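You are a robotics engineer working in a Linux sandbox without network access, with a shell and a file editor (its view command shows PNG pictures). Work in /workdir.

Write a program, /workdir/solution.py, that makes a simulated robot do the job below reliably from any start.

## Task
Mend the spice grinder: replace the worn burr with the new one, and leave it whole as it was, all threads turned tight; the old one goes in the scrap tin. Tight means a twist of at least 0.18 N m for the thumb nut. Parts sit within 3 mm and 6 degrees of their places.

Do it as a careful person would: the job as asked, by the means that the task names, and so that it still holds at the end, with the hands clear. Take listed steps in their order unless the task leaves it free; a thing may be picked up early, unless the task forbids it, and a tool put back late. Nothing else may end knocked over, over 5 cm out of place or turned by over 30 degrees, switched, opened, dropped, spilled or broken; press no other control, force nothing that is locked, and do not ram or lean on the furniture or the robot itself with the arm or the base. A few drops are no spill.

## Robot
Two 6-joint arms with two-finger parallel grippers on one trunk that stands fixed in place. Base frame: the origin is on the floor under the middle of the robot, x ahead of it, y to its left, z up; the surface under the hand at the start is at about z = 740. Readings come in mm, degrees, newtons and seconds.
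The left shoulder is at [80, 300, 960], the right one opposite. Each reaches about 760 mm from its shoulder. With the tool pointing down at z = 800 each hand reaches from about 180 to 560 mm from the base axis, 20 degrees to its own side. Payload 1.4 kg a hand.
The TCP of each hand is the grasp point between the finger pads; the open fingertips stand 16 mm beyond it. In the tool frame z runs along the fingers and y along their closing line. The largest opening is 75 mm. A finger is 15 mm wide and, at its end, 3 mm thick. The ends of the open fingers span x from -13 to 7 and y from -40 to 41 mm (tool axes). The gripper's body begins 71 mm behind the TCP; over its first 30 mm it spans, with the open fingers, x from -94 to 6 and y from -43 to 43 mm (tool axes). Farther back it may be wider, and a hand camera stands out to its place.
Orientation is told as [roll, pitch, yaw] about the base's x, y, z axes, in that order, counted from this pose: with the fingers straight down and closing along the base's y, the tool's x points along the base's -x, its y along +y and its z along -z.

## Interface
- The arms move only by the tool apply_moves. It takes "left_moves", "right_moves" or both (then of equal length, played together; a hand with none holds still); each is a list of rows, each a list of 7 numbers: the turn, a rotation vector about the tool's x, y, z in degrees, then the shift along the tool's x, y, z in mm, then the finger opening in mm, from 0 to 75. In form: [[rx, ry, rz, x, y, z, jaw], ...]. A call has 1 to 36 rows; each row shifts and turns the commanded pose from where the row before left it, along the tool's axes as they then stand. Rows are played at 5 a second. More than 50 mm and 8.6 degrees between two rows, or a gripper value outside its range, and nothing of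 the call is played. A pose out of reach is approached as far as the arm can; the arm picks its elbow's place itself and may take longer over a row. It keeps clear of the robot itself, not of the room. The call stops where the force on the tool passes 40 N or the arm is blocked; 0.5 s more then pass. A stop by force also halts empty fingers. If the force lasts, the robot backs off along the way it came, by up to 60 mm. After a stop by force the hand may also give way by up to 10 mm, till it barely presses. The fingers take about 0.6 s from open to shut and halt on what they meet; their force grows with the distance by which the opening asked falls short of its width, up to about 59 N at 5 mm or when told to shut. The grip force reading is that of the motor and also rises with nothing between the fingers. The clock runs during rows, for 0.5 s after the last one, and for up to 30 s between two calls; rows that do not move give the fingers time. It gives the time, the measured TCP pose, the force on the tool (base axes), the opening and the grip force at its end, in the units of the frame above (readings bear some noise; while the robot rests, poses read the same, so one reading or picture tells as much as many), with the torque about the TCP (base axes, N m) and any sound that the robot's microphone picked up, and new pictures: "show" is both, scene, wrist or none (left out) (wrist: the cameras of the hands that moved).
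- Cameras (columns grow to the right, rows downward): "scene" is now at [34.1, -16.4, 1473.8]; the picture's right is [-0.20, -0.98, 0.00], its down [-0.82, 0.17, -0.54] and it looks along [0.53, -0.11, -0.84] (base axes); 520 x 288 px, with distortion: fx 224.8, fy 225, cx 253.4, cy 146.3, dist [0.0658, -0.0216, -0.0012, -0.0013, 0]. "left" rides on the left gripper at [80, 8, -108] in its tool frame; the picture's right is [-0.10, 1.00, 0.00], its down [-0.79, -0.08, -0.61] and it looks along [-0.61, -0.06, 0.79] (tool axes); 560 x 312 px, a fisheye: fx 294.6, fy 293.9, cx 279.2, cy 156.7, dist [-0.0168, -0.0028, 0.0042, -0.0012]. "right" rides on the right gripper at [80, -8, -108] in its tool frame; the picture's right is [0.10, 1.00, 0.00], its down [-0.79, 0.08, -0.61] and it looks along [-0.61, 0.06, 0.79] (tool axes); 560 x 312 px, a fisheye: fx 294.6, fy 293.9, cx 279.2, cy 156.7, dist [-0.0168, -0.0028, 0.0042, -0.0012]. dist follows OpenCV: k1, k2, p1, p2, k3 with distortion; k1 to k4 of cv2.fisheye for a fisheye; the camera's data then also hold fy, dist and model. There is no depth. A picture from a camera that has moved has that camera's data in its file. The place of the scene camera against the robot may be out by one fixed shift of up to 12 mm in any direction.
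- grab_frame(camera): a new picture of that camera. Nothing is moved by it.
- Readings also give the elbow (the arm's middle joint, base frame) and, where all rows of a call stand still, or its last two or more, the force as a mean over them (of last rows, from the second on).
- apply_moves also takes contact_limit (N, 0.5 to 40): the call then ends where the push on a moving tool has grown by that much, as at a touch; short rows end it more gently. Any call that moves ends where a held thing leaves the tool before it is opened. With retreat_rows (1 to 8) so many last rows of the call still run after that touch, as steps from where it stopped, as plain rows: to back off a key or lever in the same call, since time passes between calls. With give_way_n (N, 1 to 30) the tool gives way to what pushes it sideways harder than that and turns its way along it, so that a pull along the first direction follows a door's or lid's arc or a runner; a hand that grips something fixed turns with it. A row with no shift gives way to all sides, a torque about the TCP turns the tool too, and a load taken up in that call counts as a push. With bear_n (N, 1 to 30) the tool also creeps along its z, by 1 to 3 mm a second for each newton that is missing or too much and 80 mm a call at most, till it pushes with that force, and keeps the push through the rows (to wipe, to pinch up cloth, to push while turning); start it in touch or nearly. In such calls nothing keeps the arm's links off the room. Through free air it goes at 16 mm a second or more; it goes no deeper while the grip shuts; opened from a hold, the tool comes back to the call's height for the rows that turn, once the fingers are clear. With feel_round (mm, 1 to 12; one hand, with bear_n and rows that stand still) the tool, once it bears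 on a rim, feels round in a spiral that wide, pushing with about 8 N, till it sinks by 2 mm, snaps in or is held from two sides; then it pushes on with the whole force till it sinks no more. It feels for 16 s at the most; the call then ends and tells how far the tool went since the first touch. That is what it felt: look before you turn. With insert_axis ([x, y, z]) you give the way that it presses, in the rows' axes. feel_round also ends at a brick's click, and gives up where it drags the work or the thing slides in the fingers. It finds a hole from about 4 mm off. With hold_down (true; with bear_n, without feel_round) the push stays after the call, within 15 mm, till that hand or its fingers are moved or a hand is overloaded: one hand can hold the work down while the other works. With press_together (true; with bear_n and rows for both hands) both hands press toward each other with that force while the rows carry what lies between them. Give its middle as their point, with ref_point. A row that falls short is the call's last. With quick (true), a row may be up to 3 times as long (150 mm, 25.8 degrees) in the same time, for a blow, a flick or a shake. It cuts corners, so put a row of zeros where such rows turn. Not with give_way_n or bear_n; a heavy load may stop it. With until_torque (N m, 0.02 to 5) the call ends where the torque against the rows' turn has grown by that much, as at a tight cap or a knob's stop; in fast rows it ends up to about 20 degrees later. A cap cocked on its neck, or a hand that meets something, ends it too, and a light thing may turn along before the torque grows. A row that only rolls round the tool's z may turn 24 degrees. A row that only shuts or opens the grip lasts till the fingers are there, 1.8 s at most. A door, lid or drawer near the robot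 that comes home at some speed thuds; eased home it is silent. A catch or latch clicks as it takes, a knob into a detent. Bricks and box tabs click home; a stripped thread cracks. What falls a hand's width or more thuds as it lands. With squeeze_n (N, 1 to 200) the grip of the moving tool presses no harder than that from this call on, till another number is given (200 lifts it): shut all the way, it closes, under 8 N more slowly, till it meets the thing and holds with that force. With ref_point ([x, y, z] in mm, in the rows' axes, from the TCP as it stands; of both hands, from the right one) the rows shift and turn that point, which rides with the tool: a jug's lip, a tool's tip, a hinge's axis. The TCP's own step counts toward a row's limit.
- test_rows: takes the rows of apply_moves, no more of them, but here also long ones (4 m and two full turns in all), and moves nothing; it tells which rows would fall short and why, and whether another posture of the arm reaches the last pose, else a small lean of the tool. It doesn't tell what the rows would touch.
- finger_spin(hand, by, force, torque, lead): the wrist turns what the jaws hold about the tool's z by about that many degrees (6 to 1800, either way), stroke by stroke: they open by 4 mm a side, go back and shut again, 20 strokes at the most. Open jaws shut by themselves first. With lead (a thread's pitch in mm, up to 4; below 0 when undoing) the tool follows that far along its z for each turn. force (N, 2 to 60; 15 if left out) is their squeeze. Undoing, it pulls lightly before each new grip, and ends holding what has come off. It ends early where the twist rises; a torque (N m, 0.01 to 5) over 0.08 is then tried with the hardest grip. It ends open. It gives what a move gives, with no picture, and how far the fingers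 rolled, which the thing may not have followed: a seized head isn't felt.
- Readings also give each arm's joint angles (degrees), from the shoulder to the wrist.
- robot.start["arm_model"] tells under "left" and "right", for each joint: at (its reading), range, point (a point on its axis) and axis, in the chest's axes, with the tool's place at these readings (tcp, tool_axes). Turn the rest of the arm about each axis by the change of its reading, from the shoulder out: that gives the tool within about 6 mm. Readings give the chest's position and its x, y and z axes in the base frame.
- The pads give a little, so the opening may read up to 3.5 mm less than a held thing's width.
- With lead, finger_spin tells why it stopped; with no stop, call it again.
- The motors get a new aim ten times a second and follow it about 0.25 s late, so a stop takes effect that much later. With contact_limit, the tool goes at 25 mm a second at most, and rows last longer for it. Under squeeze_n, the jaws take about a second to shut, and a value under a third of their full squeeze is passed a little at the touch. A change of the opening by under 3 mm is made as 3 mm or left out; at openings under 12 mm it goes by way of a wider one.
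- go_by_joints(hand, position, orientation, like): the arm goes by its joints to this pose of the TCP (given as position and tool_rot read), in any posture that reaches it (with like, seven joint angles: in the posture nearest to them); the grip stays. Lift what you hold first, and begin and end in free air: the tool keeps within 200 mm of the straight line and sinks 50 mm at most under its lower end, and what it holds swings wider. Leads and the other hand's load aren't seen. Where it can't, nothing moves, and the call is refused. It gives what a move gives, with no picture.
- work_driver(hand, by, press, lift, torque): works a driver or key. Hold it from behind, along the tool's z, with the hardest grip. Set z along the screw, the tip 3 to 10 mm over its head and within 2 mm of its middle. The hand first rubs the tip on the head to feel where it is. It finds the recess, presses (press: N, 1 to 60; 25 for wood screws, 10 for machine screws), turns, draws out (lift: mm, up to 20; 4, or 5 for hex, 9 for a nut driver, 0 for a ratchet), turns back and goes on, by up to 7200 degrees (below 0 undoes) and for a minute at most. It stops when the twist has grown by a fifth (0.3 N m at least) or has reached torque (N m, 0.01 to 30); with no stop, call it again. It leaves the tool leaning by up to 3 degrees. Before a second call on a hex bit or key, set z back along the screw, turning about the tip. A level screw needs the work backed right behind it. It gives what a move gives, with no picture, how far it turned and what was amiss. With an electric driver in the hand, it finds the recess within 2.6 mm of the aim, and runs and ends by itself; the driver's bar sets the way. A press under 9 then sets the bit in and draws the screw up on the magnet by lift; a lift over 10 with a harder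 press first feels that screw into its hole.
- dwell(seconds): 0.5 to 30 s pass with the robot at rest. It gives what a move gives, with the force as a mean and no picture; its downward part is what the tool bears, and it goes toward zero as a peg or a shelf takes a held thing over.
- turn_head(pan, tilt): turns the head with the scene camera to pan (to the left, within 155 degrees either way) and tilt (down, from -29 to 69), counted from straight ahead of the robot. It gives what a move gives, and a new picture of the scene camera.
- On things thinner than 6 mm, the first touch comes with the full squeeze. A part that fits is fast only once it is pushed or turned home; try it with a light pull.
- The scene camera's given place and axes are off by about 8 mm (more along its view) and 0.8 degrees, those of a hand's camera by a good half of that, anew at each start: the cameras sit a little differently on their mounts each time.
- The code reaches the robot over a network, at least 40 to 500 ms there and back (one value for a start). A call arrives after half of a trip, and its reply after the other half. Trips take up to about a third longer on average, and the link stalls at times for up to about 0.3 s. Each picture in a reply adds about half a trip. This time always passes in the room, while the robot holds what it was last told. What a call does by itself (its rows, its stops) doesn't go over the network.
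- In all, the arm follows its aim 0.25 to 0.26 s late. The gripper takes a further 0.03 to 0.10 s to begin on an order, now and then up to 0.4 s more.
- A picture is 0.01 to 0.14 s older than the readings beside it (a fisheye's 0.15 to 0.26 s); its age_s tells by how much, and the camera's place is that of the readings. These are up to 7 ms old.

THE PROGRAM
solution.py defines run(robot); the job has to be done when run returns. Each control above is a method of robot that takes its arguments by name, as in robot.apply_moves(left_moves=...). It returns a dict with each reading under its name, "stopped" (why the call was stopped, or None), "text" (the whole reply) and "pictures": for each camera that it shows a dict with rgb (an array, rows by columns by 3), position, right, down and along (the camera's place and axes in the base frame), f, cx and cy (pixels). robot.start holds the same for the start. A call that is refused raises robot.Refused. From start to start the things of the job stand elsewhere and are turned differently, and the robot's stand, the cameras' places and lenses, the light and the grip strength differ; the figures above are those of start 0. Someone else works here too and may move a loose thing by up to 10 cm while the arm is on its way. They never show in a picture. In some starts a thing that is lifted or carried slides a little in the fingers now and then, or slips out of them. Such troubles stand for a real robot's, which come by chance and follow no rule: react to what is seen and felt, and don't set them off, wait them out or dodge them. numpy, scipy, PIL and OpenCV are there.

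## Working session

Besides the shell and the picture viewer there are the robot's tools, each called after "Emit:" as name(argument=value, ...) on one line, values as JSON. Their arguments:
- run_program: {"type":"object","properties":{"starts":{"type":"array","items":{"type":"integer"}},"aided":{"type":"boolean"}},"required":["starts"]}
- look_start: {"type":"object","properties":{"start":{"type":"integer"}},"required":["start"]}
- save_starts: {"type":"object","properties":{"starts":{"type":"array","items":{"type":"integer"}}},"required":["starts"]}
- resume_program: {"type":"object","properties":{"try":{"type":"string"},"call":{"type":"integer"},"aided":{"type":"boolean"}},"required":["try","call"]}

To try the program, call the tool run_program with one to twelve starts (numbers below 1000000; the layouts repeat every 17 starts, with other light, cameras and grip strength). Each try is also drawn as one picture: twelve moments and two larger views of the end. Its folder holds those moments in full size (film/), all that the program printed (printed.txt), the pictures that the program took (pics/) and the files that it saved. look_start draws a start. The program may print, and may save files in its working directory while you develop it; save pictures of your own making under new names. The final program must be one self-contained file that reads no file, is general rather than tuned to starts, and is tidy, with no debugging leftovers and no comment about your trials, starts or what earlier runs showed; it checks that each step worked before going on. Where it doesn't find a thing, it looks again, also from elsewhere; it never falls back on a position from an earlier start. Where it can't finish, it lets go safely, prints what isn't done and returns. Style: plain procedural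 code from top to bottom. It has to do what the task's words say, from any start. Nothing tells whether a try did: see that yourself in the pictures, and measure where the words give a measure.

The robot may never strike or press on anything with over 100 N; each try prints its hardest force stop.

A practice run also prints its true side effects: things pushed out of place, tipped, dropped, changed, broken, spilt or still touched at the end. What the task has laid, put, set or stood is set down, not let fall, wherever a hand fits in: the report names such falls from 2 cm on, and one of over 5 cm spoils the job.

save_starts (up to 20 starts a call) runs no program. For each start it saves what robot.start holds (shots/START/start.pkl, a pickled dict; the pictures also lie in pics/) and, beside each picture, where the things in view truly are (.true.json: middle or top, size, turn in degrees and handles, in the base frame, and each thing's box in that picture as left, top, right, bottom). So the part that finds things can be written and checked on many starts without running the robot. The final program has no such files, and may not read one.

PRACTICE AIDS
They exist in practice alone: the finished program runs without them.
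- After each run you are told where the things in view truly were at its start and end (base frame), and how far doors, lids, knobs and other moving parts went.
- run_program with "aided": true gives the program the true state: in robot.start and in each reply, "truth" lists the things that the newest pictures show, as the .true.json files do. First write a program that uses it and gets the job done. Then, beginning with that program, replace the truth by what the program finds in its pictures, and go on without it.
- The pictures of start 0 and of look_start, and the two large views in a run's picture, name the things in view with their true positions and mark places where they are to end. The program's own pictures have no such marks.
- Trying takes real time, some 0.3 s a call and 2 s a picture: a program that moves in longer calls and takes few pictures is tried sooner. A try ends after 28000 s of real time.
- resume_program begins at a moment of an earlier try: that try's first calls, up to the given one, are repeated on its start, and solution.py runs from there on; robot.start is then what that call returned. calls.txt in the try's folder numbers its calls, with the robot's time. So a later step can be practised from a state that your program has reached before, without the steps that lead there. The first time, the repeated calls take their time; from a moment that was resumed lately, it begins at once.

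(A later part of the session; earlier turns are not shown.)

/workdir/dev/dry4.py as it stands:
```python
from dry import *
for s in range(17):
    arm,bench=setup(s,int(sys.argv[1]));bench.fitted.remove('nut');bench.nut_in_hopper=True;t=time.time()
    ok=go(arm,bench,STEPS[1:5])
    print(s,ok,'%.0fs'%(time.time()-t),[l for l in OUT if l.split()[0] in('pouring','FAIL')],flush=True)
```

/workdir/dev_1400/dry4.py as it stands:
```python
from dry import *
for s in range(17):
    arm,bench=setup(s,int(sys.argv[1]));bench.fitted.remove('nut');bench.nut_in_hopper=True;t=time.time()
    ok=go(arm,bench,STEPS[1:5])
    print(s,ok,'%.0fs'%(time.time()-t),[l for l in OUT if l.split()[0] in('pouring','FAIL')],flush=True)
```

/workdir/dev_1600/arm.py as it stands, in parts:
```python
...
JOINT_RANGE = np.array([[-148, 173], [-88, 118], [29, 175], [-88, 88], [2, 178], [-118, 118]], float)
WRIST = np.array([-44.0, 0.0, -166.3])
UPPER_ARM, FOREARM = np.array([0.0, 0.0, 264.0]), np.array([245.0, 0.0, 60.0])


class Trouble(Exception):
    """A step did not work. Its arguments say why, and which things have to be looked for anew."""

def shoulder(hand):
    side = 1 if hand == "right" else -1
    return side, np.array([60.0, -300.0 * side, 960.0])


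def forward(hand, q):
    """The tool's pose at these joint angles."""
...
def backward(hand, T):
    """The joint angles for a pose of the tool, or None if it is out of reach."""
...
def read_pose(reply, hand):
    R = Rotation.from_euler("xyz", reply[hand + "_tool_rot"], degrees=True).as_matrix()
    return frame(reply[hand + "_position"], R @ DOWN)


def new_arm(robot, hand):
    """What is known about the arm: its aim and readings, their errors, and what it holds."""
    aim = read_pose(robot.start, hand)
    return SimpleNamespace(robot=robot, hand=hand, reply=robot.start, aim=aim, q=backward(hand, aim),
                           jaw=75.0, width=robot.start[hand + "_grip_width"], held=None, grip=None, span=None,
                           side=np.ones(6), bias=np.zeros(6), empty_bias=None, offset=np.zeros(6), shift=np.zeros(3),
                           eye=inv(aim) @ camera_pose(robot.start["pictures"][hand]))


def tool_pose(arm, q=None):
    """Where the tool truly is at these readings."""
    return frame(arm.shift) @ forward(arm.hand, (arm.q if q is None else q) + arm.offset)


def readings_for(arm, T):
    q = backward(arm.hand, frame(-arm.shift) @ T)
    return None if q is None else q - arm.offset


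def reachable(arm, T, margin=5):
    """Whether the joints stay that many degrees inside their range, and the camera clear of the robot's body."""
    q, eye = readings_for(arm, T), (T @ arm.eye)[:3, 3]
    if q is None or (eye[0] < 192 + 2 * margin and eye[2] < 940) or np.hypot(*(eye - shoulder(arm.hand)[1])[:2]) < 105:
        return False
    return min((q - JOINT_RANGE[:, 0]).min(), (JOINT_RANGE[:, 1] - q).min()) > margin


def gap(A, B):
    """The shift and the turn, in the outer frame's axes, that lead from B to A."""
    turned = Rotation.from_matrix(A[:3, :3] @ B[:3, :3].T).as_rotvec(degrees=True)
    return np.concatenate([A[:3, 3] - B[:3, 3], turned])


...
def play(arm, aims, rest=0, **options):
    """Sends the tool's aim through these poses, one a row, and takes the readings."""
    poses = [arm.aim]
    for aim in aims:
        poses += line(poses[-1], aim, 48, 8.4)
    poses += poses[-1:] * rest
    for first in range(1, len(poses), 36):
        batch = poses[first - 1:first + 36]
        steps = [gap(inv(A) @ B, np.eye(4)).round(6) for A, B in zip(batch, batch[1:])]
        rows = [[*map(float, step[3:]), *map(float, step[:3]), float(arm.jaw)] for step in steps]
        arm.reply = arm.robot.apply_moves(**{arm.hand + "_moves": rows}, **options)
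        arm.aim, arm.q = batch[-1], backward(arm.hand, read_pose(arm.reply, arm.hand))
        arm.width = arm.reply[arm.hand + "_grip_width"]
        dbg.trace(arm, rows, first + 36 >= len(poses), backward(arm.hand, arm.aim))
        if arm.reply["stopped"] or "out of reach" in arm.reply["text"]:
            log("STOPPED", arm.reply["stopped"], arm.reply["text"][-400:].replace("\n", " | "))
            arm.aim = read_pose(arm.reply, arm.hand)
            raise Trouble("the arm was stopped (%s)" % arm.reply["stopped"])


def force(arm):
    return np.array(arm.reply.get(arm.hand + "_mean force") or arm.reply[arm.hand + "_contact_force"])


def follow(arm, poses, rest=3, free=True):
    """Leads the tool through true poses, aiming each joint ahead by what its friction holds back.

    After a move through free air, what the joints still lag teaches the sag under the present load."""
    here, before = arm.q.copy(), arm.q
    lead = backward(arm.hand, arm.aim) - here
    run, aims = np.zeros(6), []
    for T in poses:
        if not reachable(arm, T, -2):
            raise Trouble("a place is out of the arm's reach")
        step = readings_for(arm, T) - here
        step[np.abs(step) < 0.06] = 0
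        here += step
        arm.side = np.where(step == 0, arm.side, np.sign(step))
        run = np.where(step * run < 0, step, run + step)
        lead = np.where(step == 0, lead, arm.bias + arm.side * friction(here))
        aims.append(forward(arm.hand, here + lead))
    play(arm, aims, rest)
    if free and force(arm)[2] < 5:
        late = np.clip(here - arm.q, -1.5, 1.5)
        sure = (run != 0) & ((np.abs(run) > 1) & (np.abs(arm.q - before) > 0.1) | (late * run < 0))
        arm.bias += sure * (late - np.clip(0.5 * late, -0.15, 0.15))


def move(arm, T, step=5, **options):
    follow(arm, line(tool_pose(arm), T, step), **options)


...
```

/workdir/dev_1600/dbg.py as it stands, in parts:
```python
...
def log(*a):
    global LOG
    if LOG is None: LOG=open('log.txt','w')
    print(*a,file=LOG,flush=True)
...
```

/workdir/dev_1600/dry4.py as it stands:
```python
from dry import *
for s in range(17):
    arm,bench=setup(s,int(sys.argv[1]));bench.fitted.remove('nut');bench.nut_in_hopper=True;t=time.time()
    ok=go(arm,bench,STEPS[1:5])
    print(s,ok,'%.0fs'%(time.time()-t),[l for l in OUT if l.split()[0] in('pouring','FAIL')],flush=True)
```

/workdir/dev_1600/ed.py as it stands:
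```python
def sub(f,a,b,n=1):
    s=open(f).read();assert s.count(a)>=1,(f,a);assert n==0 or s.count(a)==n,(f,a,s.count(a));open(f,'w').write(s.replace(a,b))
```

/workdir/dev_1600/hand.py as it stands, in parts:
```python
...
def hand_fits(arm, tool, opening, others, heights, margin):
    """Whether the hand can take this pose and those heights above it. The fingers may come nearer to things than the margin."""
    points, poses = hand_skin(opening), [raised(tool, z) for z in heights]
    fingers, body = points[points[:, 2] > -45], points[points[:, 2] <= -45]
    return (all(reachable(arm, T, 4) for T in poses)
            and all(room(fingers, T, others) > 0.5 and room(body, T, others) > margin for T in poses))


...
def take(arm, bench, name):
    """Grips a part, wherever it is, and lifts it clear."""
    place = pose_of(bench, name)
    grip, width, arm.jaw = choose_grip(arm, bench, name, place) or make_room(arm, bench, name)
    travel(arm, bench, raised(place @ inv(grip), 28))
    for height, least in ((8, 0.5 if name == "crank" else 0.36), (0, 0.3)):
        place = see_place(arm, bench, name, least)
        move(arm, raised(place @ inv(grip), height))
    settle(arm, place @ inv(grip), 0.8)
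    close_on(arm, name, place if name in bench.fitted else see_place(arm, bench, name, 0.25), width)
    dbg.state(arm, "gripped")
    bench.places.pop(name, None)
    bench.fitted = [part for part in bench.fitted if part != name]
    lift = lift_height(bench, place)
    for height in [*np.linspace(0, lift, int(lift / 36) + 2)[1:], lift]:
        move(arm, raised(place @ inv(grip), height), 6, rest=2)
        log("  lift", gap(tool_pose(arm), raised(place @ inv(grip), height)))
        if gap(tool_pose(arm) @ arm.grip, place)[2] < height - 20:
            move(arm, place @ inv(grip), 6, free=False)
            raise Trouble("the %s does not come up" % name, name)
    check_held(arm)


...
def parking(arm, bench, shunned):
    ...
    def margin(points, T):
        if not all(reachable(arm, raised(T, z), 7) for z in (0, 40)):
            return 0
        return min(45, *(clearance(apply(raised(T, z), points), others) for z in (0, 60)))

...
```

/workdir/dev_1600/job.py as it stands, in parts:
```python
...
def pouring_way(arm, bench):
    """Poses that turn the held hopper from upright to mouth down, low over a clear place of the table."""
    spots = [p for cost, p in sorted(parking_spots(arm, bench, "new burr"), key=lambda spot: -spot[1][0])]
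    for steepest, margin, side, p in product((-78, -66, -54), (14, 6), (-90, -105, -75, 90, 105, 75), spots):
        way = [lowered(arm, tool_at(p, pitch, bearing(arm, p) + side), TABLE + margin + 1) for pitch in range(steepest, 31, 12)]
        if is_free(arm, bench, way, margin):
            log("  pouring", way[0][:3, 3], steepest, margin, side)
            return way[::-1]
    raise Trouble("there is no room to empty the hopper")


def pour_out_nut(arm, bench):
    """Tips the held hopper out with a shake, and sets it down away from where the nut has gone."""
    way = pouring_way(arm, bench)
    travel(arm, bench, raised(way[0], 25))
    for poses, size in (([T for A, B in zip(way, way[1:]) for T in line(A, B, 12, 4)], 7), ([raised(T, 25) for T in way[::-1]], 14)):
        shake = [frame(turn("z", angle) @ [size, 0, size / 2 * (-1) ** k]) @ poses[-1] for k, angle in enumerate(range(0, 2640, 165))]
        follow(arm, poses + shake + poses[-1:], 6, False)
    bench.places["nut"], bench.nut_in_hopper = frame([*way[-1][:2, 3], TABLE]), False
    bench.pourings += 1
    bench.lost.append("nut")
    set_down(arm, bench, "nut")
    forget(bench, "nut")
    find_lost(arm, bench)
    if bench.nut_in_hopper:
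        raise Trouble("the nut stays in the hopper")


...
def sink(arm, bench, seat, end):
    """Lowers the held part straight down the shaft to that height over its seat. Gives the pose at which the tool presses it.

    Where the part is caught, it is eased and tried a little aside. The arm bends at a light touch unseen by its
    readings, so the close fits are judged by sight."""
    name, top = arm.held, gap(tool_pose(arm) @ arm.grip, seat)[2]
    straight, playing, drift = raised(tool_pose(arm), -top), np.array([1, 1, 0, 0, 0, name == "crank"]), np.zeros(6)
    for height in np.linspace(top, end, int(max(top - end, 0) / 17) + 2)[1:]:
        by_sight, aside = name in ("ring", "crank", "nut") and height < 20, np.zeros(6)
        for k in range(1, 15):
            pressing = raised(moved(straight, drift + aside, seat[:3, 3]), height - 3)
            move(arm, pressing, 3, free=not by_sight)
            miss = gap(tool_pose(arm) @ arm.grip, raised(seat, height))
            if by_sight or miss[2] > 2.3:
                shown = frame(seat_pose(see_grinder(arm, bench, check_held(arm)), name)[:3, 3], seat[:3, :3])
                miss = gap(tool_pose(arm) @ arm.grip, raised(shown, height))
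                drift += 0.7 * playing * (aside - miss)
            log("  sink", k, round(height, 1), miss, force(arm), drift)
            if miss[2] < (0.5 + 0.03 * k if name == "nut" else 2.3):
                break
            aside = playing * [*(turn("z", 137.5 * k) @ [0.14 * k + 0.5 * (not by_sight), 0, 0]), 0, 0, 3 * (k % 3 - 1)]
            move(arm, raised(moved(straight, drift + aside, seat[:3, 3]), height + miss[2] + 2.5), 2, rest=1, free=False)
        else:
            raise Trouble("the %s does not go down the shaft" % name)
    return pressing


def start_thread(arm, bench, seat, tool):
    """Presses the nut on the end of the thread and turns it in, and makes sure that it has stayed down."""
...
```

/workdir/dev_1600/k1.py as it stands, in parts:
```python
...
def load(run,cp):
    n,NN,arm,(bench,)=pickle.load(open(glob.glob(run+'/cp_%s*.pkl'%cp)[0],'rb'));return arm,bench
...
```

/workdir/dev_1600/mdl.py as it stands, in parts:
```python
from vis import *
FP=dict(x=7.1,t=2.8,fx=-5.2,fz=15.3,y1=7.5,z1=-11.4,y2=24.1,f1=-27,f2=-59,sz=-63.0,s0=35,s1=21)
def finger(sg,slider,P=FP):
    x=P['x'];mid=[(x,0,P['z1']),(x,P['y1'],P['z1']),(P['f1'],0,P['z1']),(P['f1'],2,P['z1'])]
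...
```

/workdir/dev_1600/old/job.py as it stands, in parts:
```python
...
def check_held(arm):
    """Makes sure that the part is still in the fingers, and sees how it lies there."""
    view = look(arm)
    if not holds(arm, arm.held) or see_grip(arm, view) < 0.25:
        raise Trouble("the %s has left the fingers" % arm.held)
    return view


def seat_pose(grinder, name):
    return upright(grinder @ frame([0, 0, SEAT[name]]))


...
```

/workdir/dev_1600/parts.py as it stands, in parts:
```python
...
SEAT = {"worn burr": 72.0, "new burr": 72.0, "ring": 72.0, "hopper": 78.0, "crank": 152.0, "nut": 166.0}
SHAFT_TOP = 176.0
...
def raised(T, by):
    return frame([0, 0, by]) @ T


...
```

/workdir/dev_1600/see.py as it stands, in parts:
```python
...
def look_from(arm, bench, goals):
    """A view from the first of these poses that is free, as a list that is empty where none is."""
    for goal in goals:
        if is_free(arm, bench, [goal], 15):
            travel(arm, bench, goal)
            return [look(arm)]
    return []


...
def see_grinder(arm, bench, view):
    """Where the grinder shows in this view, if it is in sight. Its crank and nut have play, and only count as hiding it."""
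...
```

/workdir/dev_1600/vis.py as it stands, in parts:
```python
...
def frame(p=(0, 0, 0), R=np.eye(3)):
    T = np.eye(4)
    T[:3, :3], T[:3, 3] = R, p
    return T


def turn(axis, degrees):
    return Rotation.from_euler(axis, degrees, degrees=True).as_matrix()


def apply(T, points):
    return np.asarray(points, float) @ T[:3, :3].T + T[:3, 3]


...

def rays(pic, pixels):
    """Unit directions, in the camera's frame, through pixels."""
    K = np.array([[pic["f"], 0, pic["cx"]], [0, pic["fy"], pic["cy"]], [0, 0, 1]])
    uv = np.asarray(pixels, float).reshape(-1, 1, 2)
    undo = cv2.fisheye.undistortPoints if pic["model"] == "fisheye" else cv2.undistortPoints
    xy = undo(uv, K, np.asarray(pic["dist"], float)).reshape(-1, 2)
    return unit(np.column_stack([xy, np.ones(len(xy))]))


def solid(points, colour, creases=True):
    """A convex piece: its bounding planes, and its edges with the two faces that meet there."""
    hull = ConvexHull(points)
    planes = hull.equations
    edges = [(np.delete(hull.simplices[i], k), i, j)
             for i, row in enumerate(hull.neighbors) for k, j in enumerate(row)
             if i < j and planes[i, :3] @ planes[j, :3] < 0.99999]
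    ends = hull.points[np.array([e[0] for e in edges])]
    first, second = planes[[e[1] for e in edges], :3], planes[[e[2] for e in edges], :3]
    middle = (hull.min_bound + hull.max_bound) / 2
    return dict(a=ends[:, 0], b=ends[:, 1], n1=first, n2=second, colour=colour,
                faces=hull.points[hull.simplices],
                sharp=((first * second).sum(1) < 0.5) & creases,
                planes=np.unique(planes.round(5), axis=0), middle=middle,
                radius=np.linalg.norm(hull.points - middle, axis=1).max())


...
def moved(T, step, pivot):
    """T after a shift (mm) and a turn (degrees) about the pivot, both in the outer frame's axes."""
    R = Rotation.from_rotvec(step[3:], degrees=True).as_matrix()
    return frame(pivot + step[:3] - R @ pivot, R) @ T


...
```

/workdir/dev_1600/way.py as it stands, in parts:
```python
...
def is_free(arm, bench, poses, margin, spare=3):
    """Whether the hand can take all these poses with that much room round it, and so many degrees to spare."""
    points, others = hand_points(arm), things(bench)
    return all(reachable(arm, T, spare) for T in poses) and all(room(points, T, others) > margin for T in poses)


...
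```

```bash
cd /workdir/dev; cat ed.py; cat > e_tmp.py <<'EOF'
from ed import sub
sub('arm.py','''UPPER_ARM, FOREARM = np.array([0.0, 0.0, 264.0]), np.array([245.0, 0.0, 60.0])
''','''UPPER_ARM, FOREARM = np.array([0.0, 0.0, 264.0]), np.array([245.0, 0.0, 60.0])
HAND_CORNERS = np.array([(x, y, z) for x, front in ((-90, -50), (0, -20)) for y in (-50, 50) for z in (-170, front)])
# The x of the front and the z of the top of the beam that carries the arms.
BEAM = np.array([150, 830])
''')
sub('arm.py','''    """Whether the joints stay that many degrees inside their range, and the camera clear of the robot's body."""
    q, eye = readings_for(arm, T), (T @ arm.eye)[:3, 3]
    if q is None or (eye[0] < 192 + 2 * margin and eye[2] < 940) or np.hypot(*(eye - shoulder(arm.hand)[1])[:2]) < 105:
        return False
    return min((q - JOINT_RANGE[:, 0]).min(), (JOINT_RANGE[:, 1] - q).min()) > margin
''','''    """Whether the joints stay that many degrees inside their range, and the hand clear of the robot's body."""
    q = readings_for(arm, T)
    if q is None or min((q - JOINT_RANGE[:, 0]).min(), (JOINT_RANGE[:, 1] - q).min()) <= margin:
        return False
    eye, from_beam = (T @ arm.eye)[:3, 3], np.maximum(apply(T, HAND_CORNERS)[:, ::2] - BEAM, 0)
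    if (eye[0] < 192 + 2 * margin and eye[2] < 940) or np.hypot(*(eye - shoulder(arm.hand)[1])[:2]) < 105:
        return False
    return np.hypot(*from_beam.T).min() > 34 + 2 * margin


def promising(arm, T, margin):
    """Whether a pose is reachable, and well away from those that the arm has fallen short of."""
    return reachable(arm, T, margin) and all(np.linalg.norm(gap(T, other) / [3, 3, 3, 1, 1, 1]) > 15 for other in arm.missed)
''')
sub('arm.py','''offset=np.zeros(6), shift=np.zeros(3),
                           eye=''','''offset=np.zeros(6), shift=np.zeros(3),
                           missed=[], eye=''')
sub('arm.py','''        if arm.reply["stopped"] or "out of reach" in arm.reply["text"]:
            log("STOPPED", arm.reply["stopped"], arm.reply["text"][-400:].replace("\\n", " | "))
            arm.aim = read_pose(arm.reply, arm.hand)
            raise Trouble("the arm was stopped (%s)" % arm.reply["stopped"])
''','''        short = "out of reach" in arm.reply["text"]
        if short:
            arm.missed.append(tool_pose(arm, backward(arm.hand, poses[-1])))
        if short or arm.reply["stopped"]:
            log("STOPPED", arm.reply["stopped"], arm.reply["text"][-400:].replace("\\n", " | "))
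            arm.aim = read_pose(arm.reply, arm.hand)
            raise Trouble(arm.reply["stopped"] or "the arm fell short")
''')
sub('arm.py','''aims.append(forward(arm.hand, here + lead))''','''aims.append(forward(arm.hand, np.clip(here + lead, *(JOINT_RANGE + [-2, 0]).T)))''')
sub('way.py','''    return all(reachable(arm, T, spare) for T in poses) and all(room''','''    return all(reachable(arm, T, spare) for T in poses) and all(room''')
sub('see.py','''        if is_free(arm, bench, [goal], 15):''','''        if promising(arm, goal, 3) and is_free(arm, bench, [goal], 15):''')
sub('hand.py','''    return (all(reachable(arm, T, 4) for T in poses)
''','''    return (all(promising(arm, T, 4) for T in poses)
''')
sub('hand.py','''        if not all(reachable(arm, raised(T, z), 7) for z in (0, 40)):''','''        if not all(promising(arm, raised(T, z), 7) for z in (0, 40)):''')
sub('hand.py','''< height - 20:''','''< height - 26:''')
sub('job.py','''        if is_free(arm, bench, way, margin):
''','''        if all(promising(arm, T, 6) for T in way + [raised(way[-1], 25)]) and is_free(arm, bench, way, margin):
''')
sub('job.py','''        follow(arm, poses + shake + poses[-1:], 6, False)''','''        follow(arm, [T for T in poses + shake + poses[-1:] if reachable(arm, T, 3)], 6, False)''')
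sub('job.py','''    name, top = arm.held, gap(tool_pose(arm) @ arm.grip, seat)[2]
''','''    name, top, push = arm.held, gap(tool_pose(arm) @ arm.grip, seat)[2], 3
''')
sub('job.py','''seat[:3, 3]), height - 3)''','''seat[:3, 3]), height - push)''')
sub('job.py','''                drift += 0.7 * playing * (aside - miss)
            log("  sink", k, round(height, 1), miss, force(arm), drift)
            if miss[2] < (0.5 + 0.03 * k if name == "nut" else 2.3):
                break
''','''            log("  sink", k, round(height, 1), miss, force(arm), drift, push)
            binds = np.linalg.norm(miss[:2]) < 1 and SEAT[name] + height + miss[2] < SHAFT_TOP - 2
            if by_sight or miss[2] > 2.3:
                drift += 0.7 * playing * (aside - miss) * (not binds)
            if miss[2] < (0.5 + 0.06 * k if name == "nut" else 2.3):
                break
            push = min(push + 2 * binds, 14)
''')
EOF
python3 e_tmp.py; sed -n '/^def sink/,/^def start_thread/p' job.py; python3 - <<'EOF'
import pickle
s=pickle.load(open('/workdir/shots/0/start.pkl','rb'));m=s['arm_model']['right']
print(type(m), list(m)[:8] if isinstance(m,dict) else len(m))
j=m['joints'] if isinstance(m,dict) and 'joints' in m else None
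print(m['range'] if 'range' in m else [x['range'] for x in j])
EOF
```

```text
def sub(f,a,b,n=1):
    s=open(f).read();assert s.count(a)>=1,(f,a);assert n==0 or s.count(a)==n,(f,a,s.count(a));open(f,'w').write(s.replace(a,b))
def sink(arm, bench, seat, end):
    """Lowers the held part straight down the shaft to that height over its seat. Gives the pose at which the tool presses it.

    Where the part is caught, it is eased and tried a little aside. The arm bends at a light touch unseen by its
    readings, so the close fits are judged by sight."""
    name, top, push = arm.held, gap(tool_pose(arm) @ arm.grip, seat)[2], 3
    straight, playing, drift = raised(tool_pose(arm), -top), np.array([1, 1, 0, 0, 0, name == "crank"]), np.zeros(6)
    for height in np.linspace(top, end, int(max(top - end, 0) / 17) + 2)[1:]:
        by_sight, aside = name in ("ring", "crank", "nut") and height < 20, np.zeros(6)
        for k in range(1, 15):
            pressing = raised(moved(straight, drift + aside, seat[:3, 3]), height - push)
            move(arm, pressing, 3, free=not by_sight)
            miss = gap(tool_pose(arm) @ arm.grip, raised(seat, height))
            if by_sight or miss[2] > 2.3:
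                shown = frame(seat_pose(see_grinder(arm, bench, check_held(arm)), name)[:3, 3], seat[:3, :3])
                miss = gap(tool_pose(arm) @ arm.grip, raised(shown, height))
            log("  sink", k, round(height, 1), miss, force(arm), drift, push)
            binds = np.linalg.norm(miss[:2]) < 1 and SEAT[name] + height + miss[2] < SHAFT_TOP - 2
            if by_sight or miss[2] > 2.3:
                drift += 0.7 * playing * (aside - miss) * (not binds)
            if miss[2] < (0.5 + 0.06 * k if name == "nut" else 2.3):
                break
            push = min(push + 2 * binds, 14)
            aside = playing * [*(turn("z", 137.5 * k) @ [0.14 * k + 0.5 * (not by_sight), 0, 0]), 0, 0, 3 * (k % 3 - 1)]
            move(arm, raised(moved(straight, drift + aside, seat[:3, 3]), height + miss[2] + 2.5), 2, rest=1, free=False)
        else:
            raise Trouble("the %s does not go down the shaft" % name)
    return pressing


def start_thread(arm, bench, seat, tool):
<class 'dict'> ['at', 'range', 'point', 'axis', 'slides', 'tcp', 'tool_axes']
[[-148.0, 173.0], [-88.0, 118.0], [0.0, 0.0], [2.0, 175.0], [-88.0, 88.0], [2.0, 178.0], [-118.0, 118.0]]
```

```bash
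cd /workdir/dev; cat > e_tmp.py <<'EOF'
from ed import sub
s=open('job.py').read()
a=s.index('def sink(');b=s.index('def start_thread(')
s=s[:a]+'''def sink(arm, bench, seat, end):
    """Lowers the held part straight down the shaft to that height over its seat. Gives the pose at which the tool presses it.

    Where the part is caught, it is eased and tried a little aside; where it binds on the shaft, it is also pushed harder.
    The arm bends at a light touch unseen by its readings, so the close fits are judged by sight."""
    name, top = arm.held, gap(tool_pose(arm) @ arm.grip, seat)[2]
    straight, playing, drift = raised(tool_pose(arm), -top), np.array([1, 1, 0, 0, 0, name == "crank"]), np.zeros(6)
    for height in np.linspace(top, end, int(max(top - end, 0) / 17) + 2)[1:]:
        by_sight, aside, push = name in ("ring", "crank", "nut") and height < 20, np.zeros(6), 0
        for k in range(1, 15):
            pressing = raised(moved(straight, drift + aside, seat[:3, 3]), height - 3)
            if push:
                move(arm, raised(pressing, -push), 3, rest=2, free=False)
            move(arm, pressing, 3, free=not (by_sight or push))
            miss = gap(tool_pose(arm) @ arm.grip, raised(seat, height))
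            if by_sight or miss[2] > 2.3:
                shown = frame(seat_pose(see_grinder(arm, bench, check_held(arm)), name)[:3, 3], seat[:3, :3])
                miss = gap(tool_pose(arm) @ arm.grip, raised(shown, height))
                if np.linalg.norm(miss[:2]) < 1 and SEAT[name] + height + miss[2] < SHAFT_TOP - 2:
                    push = min(push + 3, 12)
                else:
                    drift += 0.7 * playing * (aside - miss)
            log("  sink", k, round(height, 1), miss, force(arm), drift, push)
            if miss[2] < (0.5 + 0.06 * k if name == "nut" else 2.3):
                break
            aside = playing * [*(turn("z", 137.5 * k) @ [0.14 * k + 0.5 * (not by_sight), 0, 0]), 0, 0, 3 * (k % 3 - 1)]
            move(arm, raised(moved(straight, drift + aside, seat[:3, 3]), height + miss[2] + 2.5), 2, rest=1, free=False)
        else:
            raise Trouble("the %s does not go down the shaft" % name)
    return pressing


'''+s[b:]
open('job.py','w').write(s)
sub('arm.py','''np.clip(here + lead, *(JOINT_RANGE + [-2, 0]).T)''','''np.clip(here + lead, JOINT_RANGE[:, 0] + 0.3, JOINT_RANGE[:, 1] - 0.3)''')
EOF
python3 e_tmp.py; nproc; (for s in 0 1 2; do python3 dry.py $s > /tmp/dry$s.txt 2>&1 & done; wait); grep -c "^== .* True" /tmp/dry?.txt; grep -h "FAIL\|SLOW" /tmp/dry?.txt | head
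```

```text
2
/tmp/dry0.txt:17
/tmp/dry1.txt:17
/tmp/dry2.txt:17
```

```bash
cd /workdir/dev; (timeout 560 python3 dry2.py 1 > /tmp/d2_1.txt 2>&1 & timeout 560 python3 dry4.py 1 > /tmp/d4.txt 2>&1; timeout 400 python3 dry2.py 2 > /tmp/d2_2.txt 2>&1; wait); cat /tmp/d4.txt | cut -c1-150; for f in /tmp/d2_?.txt; do grep -c "^OK" $f; grep -v "^OK" $f; done
```

```text
Traceback (most recent call last):
  File "/workdir/dev/dry4.py", line 4, in <module>
    ok=go(arm,bench,STEPS[1:5])
  File "/workdir/dev/dry.py", line 70, in go
    getattr(job,step.__name__)(arm,bench,name);bench.lost=[]
    ~~~~~~~~~~~~~~~~~~~~~~~~~~^^^^^^^^^^^^^^^^
  File "/workdir/dev/job.py", line 120, in park
    pour_out_nut(arm, bench)
    ~~~~~~~~~~~~^^^^^^^^^^^^
  File "/workdir/dev/job.py", line 109, in pour_out_nut
    find_lost(arm, bench)
    ~~~~~~~~~^^^^^^^^^^^^
  File "/workdir/dev/see.py", line 234, in find_lost
    if look_for(arm, bench, name, views):
       ~~~~~~~~^^^^^^^^^^^^^^^^^^^^^^^^^
  File "/workdir/dev/see.py", line 216, in look_for
    T, fit = recognise(bench, name, near, ruled_out[-1])
             ~~~~~~~~~^^^^^^^^^^^^^^^^^^^^^^^^^^^^^^^^^^
  File "/workdir/dev/dry.py", line 27, in <lambda>
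    patch('recognise',lambda bench,name,views,near=None,r=():(bench.places[name],1))
                                                              ~~~~~~~~~~~~^^^^^^
KeyError: 'nut'
85
80
```

```bash
cd /workdir/dev; sed -i 's/^for s in range(17):/patch("find_lost",lambda a,b:None)\nfor s in range(17):/' dry4.py; (timeout 560 python3 dry4.py 1 > /tmp/d4.txt 2>&1 & timeout 560 python3 dry4.py 2 > /tmp/d4b.txt 2>&1; wait); cat /tmp/d4.txt /tmp/d4b.txt| cut -c1-130; cat build.py head.txt
```

```text
0 True 3s ['  pouring [ 344.74 -446.03  811.79] -66 14 -90']
1 True 3s ['  pouring [ 350.11 -376.39  811.79] -66 14 -90']
2 True 1s ['  pouring [ 413.76 -233.26  832.08] -78 14 -105']
3 True 2s ['  pouring [ 419.71 -285.56  832.08] -78 14 105']
4 True 2s ['  pouring [ 438.81 -118.61  832.08] -78 14 105']
5 True 2s ['  pouring [ 378.   -335.7   832.08] -78 14 -105']
6 True 3s ['  pouring [400.27 -89.72 832.08] -78 14 105']
7 True 2s ['  pouring [ 383.92 -196.66  832.08] -78 14 -105']
8 True 2s ['  pouring [ 347.19 -213.28  832.08] -78 14 -90']
9 True 3s ['  pouring [ 357.84 -335.94  832.08] -78 14 -105']
10 True 4s ['  pouring [ 357.72 -336.96  832.08] -78 14 -90']
11 True 2s ['  pouring [ 360.   -298.7   832.08] -78 14 -105']
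12 True 3s ['  pouring [ 345.28 -392.83  832.08] -78 14 -105']
13 True 4s ['  pouring [ 383.89 -196.59  811.79] -66 14 -90']
14 True 4s ['  pouring [ 458.31 -336.74  811.79] -66 14 -90']
15 True 2s ['  pouring [ 418.4  -426.28  832.08] -78 14 -105']
16 True 2s ['  pouring [ 422.77 -548.99  832.08] -78 14 105']
0 True 5s ['  pouring [351.81 -89.17 811.79] -66 14 90']
1 True 4s ['  pouring [ 350.11 -376.39  811.79] -66 14 -90']
2 True 2s ['  pouring [ 456.36 -438.93  832.08] -78 14 -105']
3 True 2s ['  pouring [ 434.57 -364.04  832.08] -78 14 -105']
4 True 4s ['  pouring [ 386.14 -396.07  811.79] -66 14 -90']
5 True 2s ['  pouring [ 378.48 -268.8   832.08] -78 14 105']
6 True 3s ['  pouring [392.48  17.9  832.08] -78 14 105']
7 True 3s ['  pouring [ 333.41 -423.48  832.08] -78 14 105']
8 True 2s ['  pouring [421.3  -48.88 832.08] -78 14 105']
9 True 5s ['  pouring [ 357.84 -335.94  811.79] -66 14 -90']
10 True 6s ['  pouring [ 405.92 -399.69  811.79] -66 14 -90']
11 True 3s ['  pouring [ 350.11 -376.39  811.79] -66 14 -90']
12 True 4s ['  pouring [431.72  34.41 824.08] -78 6 105']
13 True 2s ['  pouring [ 380.   -301.63  832.08] -78 14 -105']
14 True 3s ['  pouring [ 359.98 -296.17  811.79] -66 14 -90']
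15 True 1s ['  pouring [ 359.91 -307.38  832.08] -78 14 -90']
16 True 3s ['  pouring [408.91 -31.93 832.08] -78 14 105']
"""Joins the modules into the one-file program."""
import re,sys,ast
ORDER=[('vis','Seeing: camera models, convex solids and fitting their outlines to edges'),('arm','Moving the arm'),('parts','The shapes of the hand and of the things'),
       ('find','Finding things by their colours'),('way','Clear ways for the hand'),('see','Looking at the grinder and its parts'),('hand','Taking parts and setting them down'),('job','The job')]
imports=[];body=[]
for name,title in ORDER:
    lines=[]
    for l in open('/workdir/dev/%s.py'%name).read().split('\n'):
        t=l.strip()
        if re.match(r'(from \S+ )?import ',l):
            if l.split()[1] not in [n for n,_ in ORDER]+['dbg']: imports.append(l)
        elif not t.startswith(('dbg.','log(','robot = dbg.')): lines.append(l)
    body.append('# %s\n\n%s\n'%((' '+title+' ').center(110,'-'),'\n'.join(lines).strip('\n')))
text='\n\n'.join(body)
text=text.replace('''    work(arm, bench, list(STEPS))


def work(arm, bench, steps):
''','''    steps = list(STEPS)
''')
std=sorted(i for i in imports if i.split()[1] in('types','functools','itertools'));other=sorted((i for i in imports if i not in std),key=lambda i:(i.startswith('from'),i))
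head=open('/workdir/dev/head.txt').read()
text=head+'\n'+'\n'.join(std)+'\n\n'+'\n'.join(other)+'\n\n'+text
ast.parse(text);assert 'dbg' not in text and ' log(' not in text
open(sys.argv[1] if len(sys.argv)>1 else '/workdir/solution.py','w').write(text)
print(len(text.split('\n')),'lines')
"""Mends the spice grinder with the right hand: takes it apart, swaps the burr and puts it together again.

All places come from the hand's camera, by fitting the known shapes of the things to the edges in its pictures.
Poses are 4 x 4 matrices in the base frame, in mm; angles are in degrees. "arm" holds what is known about the arm
and its load, "bench" what is known about the things on the table.
"""
```

```bash
cd /workdir/dev; grep -n "promising" arm.py see.py hand.py job.py | cut -c1-120; rm -rf ../dev_1700; cp -r ../dev ../dev_1700; python3 build.py; cd ..; python3 -c "
import ast,builtins,symtable
src=open('solution.py').read();tree=ast.parse(src)
import solution
names={n.id for n in ast.walk(tree) if isinstance(n,ast.Name) and isinstance(n.ctx,ast.Load)}
defs=[n.name for n in tree.body if isinstance(n,(ast.FunctionDef,ast.ClassDef))]+[t.id for n in tree.body if isinstance(n,ast.Assign) for x in n.targets for t in ast.walk(x) if isinstance(t,ast.Name)]
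print('unused',[d for d in defs if d not in names]);print('twice',{d for d in defs if defs.count(d)>1})
def walk(t):
    for s in t.get_symbols():
        if s.is_global() and s.is_referenced() and not hasattr(solution,s.get_name()) and not hasattr(builtins,s.get_name()): print('undefined',s.get_name(),t.get_name())
    for c in t.get_children(): walk(c)
walk(symtable.symtable(src,'s','exec'))
L=[len(l) for l in src.split('\n')];print('max',max(L),'>120:',sum(l>120 for l in L),'>130:',sum(l>130 for l in L))
"; grep -n -i "open(\|pickle\|truth\|start[0-9]\|run 0\|trial" solution.py; tail -32 solution.py
```

```text
arm.py:86:def promising(arm, T, margin):
see.py:22:        if promising(arm, goal, 3) and is_free(arm, bench, [goal], 15):
hand.py:97:    return (all(promising(arm, T, 4) for T in poses)
hand.py:256:        if not all(promising(arm, raised(T, z), 7) for z in (0, 40)):
job.py:91:        if all(promising(arm, T, 6) for T in way + [raised(way[-1], 25)]) and is_free(arm, bench, way, margin)
1871 lines
unused ['rays']
twice set()
undefined x top
undefined front top
undefined y top
undefined z top
undefined half top
undefined a top
undefined b top
max 142 >120: 48 >130: 8
    return False


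STEPS = [(get_ready, "camera", "set up the hand's camera"),
         (park, "nut", "unscrew the nut"), (park, "crank", "take off the crank"),
         (park, "hopper", "take off the hopper"), (park, "ring", "take off the ring"),
         (scrap, "worn burr", "put the worn burr in the tin"), (put_on, "new burr", "fit the new burr"),
         (put_on, "ring", "fit the ring"), (put_on, "hopper", "fit the hopper"), (put_on, "crank", "fit the crank"),
         (screw_on, "nut", "turn the nut tight"), (straighten, "crank", "set the crank straight")]


def withdraw(arm, bench, name):
    """Sets down what is still held, and draws the hand back."""
    if arm.held:
        set_down(arm, bench)
    arm.jaw = 75
    travel(arm, bench, rest_pose(arm))


def run(robot):
    arm = new_arm(robot, "right")
    bench = SimpleNamespace(grinder=None, fitted=["worn burr", "ring", "hopper", "crank", "nut"], places={}, lost=[],
                            nut_in_hopper=False, pourings=0)
    persist(new_arm(robot, "left"), bench, rise, "left hand")
    steps = list(STEPS)
    while steps:
        if not persist(arm, bench, *steps[0][:2]):
            break
        steps.pop(0)
    bench.lost = []
    persist(arm, bench, withdraw, "hand")
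    print("Not done: " + "; ".join(step[2] for step in steps) if steps else "The grinder is mended.")
```

```bash
cd /workdir/dev; grep -ln "rays(" *.py | tr '\n' ' '; python3 - <<'EOF'
s=open('vis.py').read();a=s.index('def rays(');b=s.index('def solid(')
open('rays_old.py','w').write('from vis import *\n\n'+s[a:b]);open('vis.py','w').write(s[:a]+s[b:])
EOF
grep -n "rays" mdl.py dbg.py; python3 build.py; cd ..; python3 -c "import solution"; md5sum solution.py; mkdir -p builds; cp solution.py builds/b023.py
```

```text
fing0.py vis.py 1862 lines
88f70bc1bb778e7ef43a3f61ca03737b  solution.py
```

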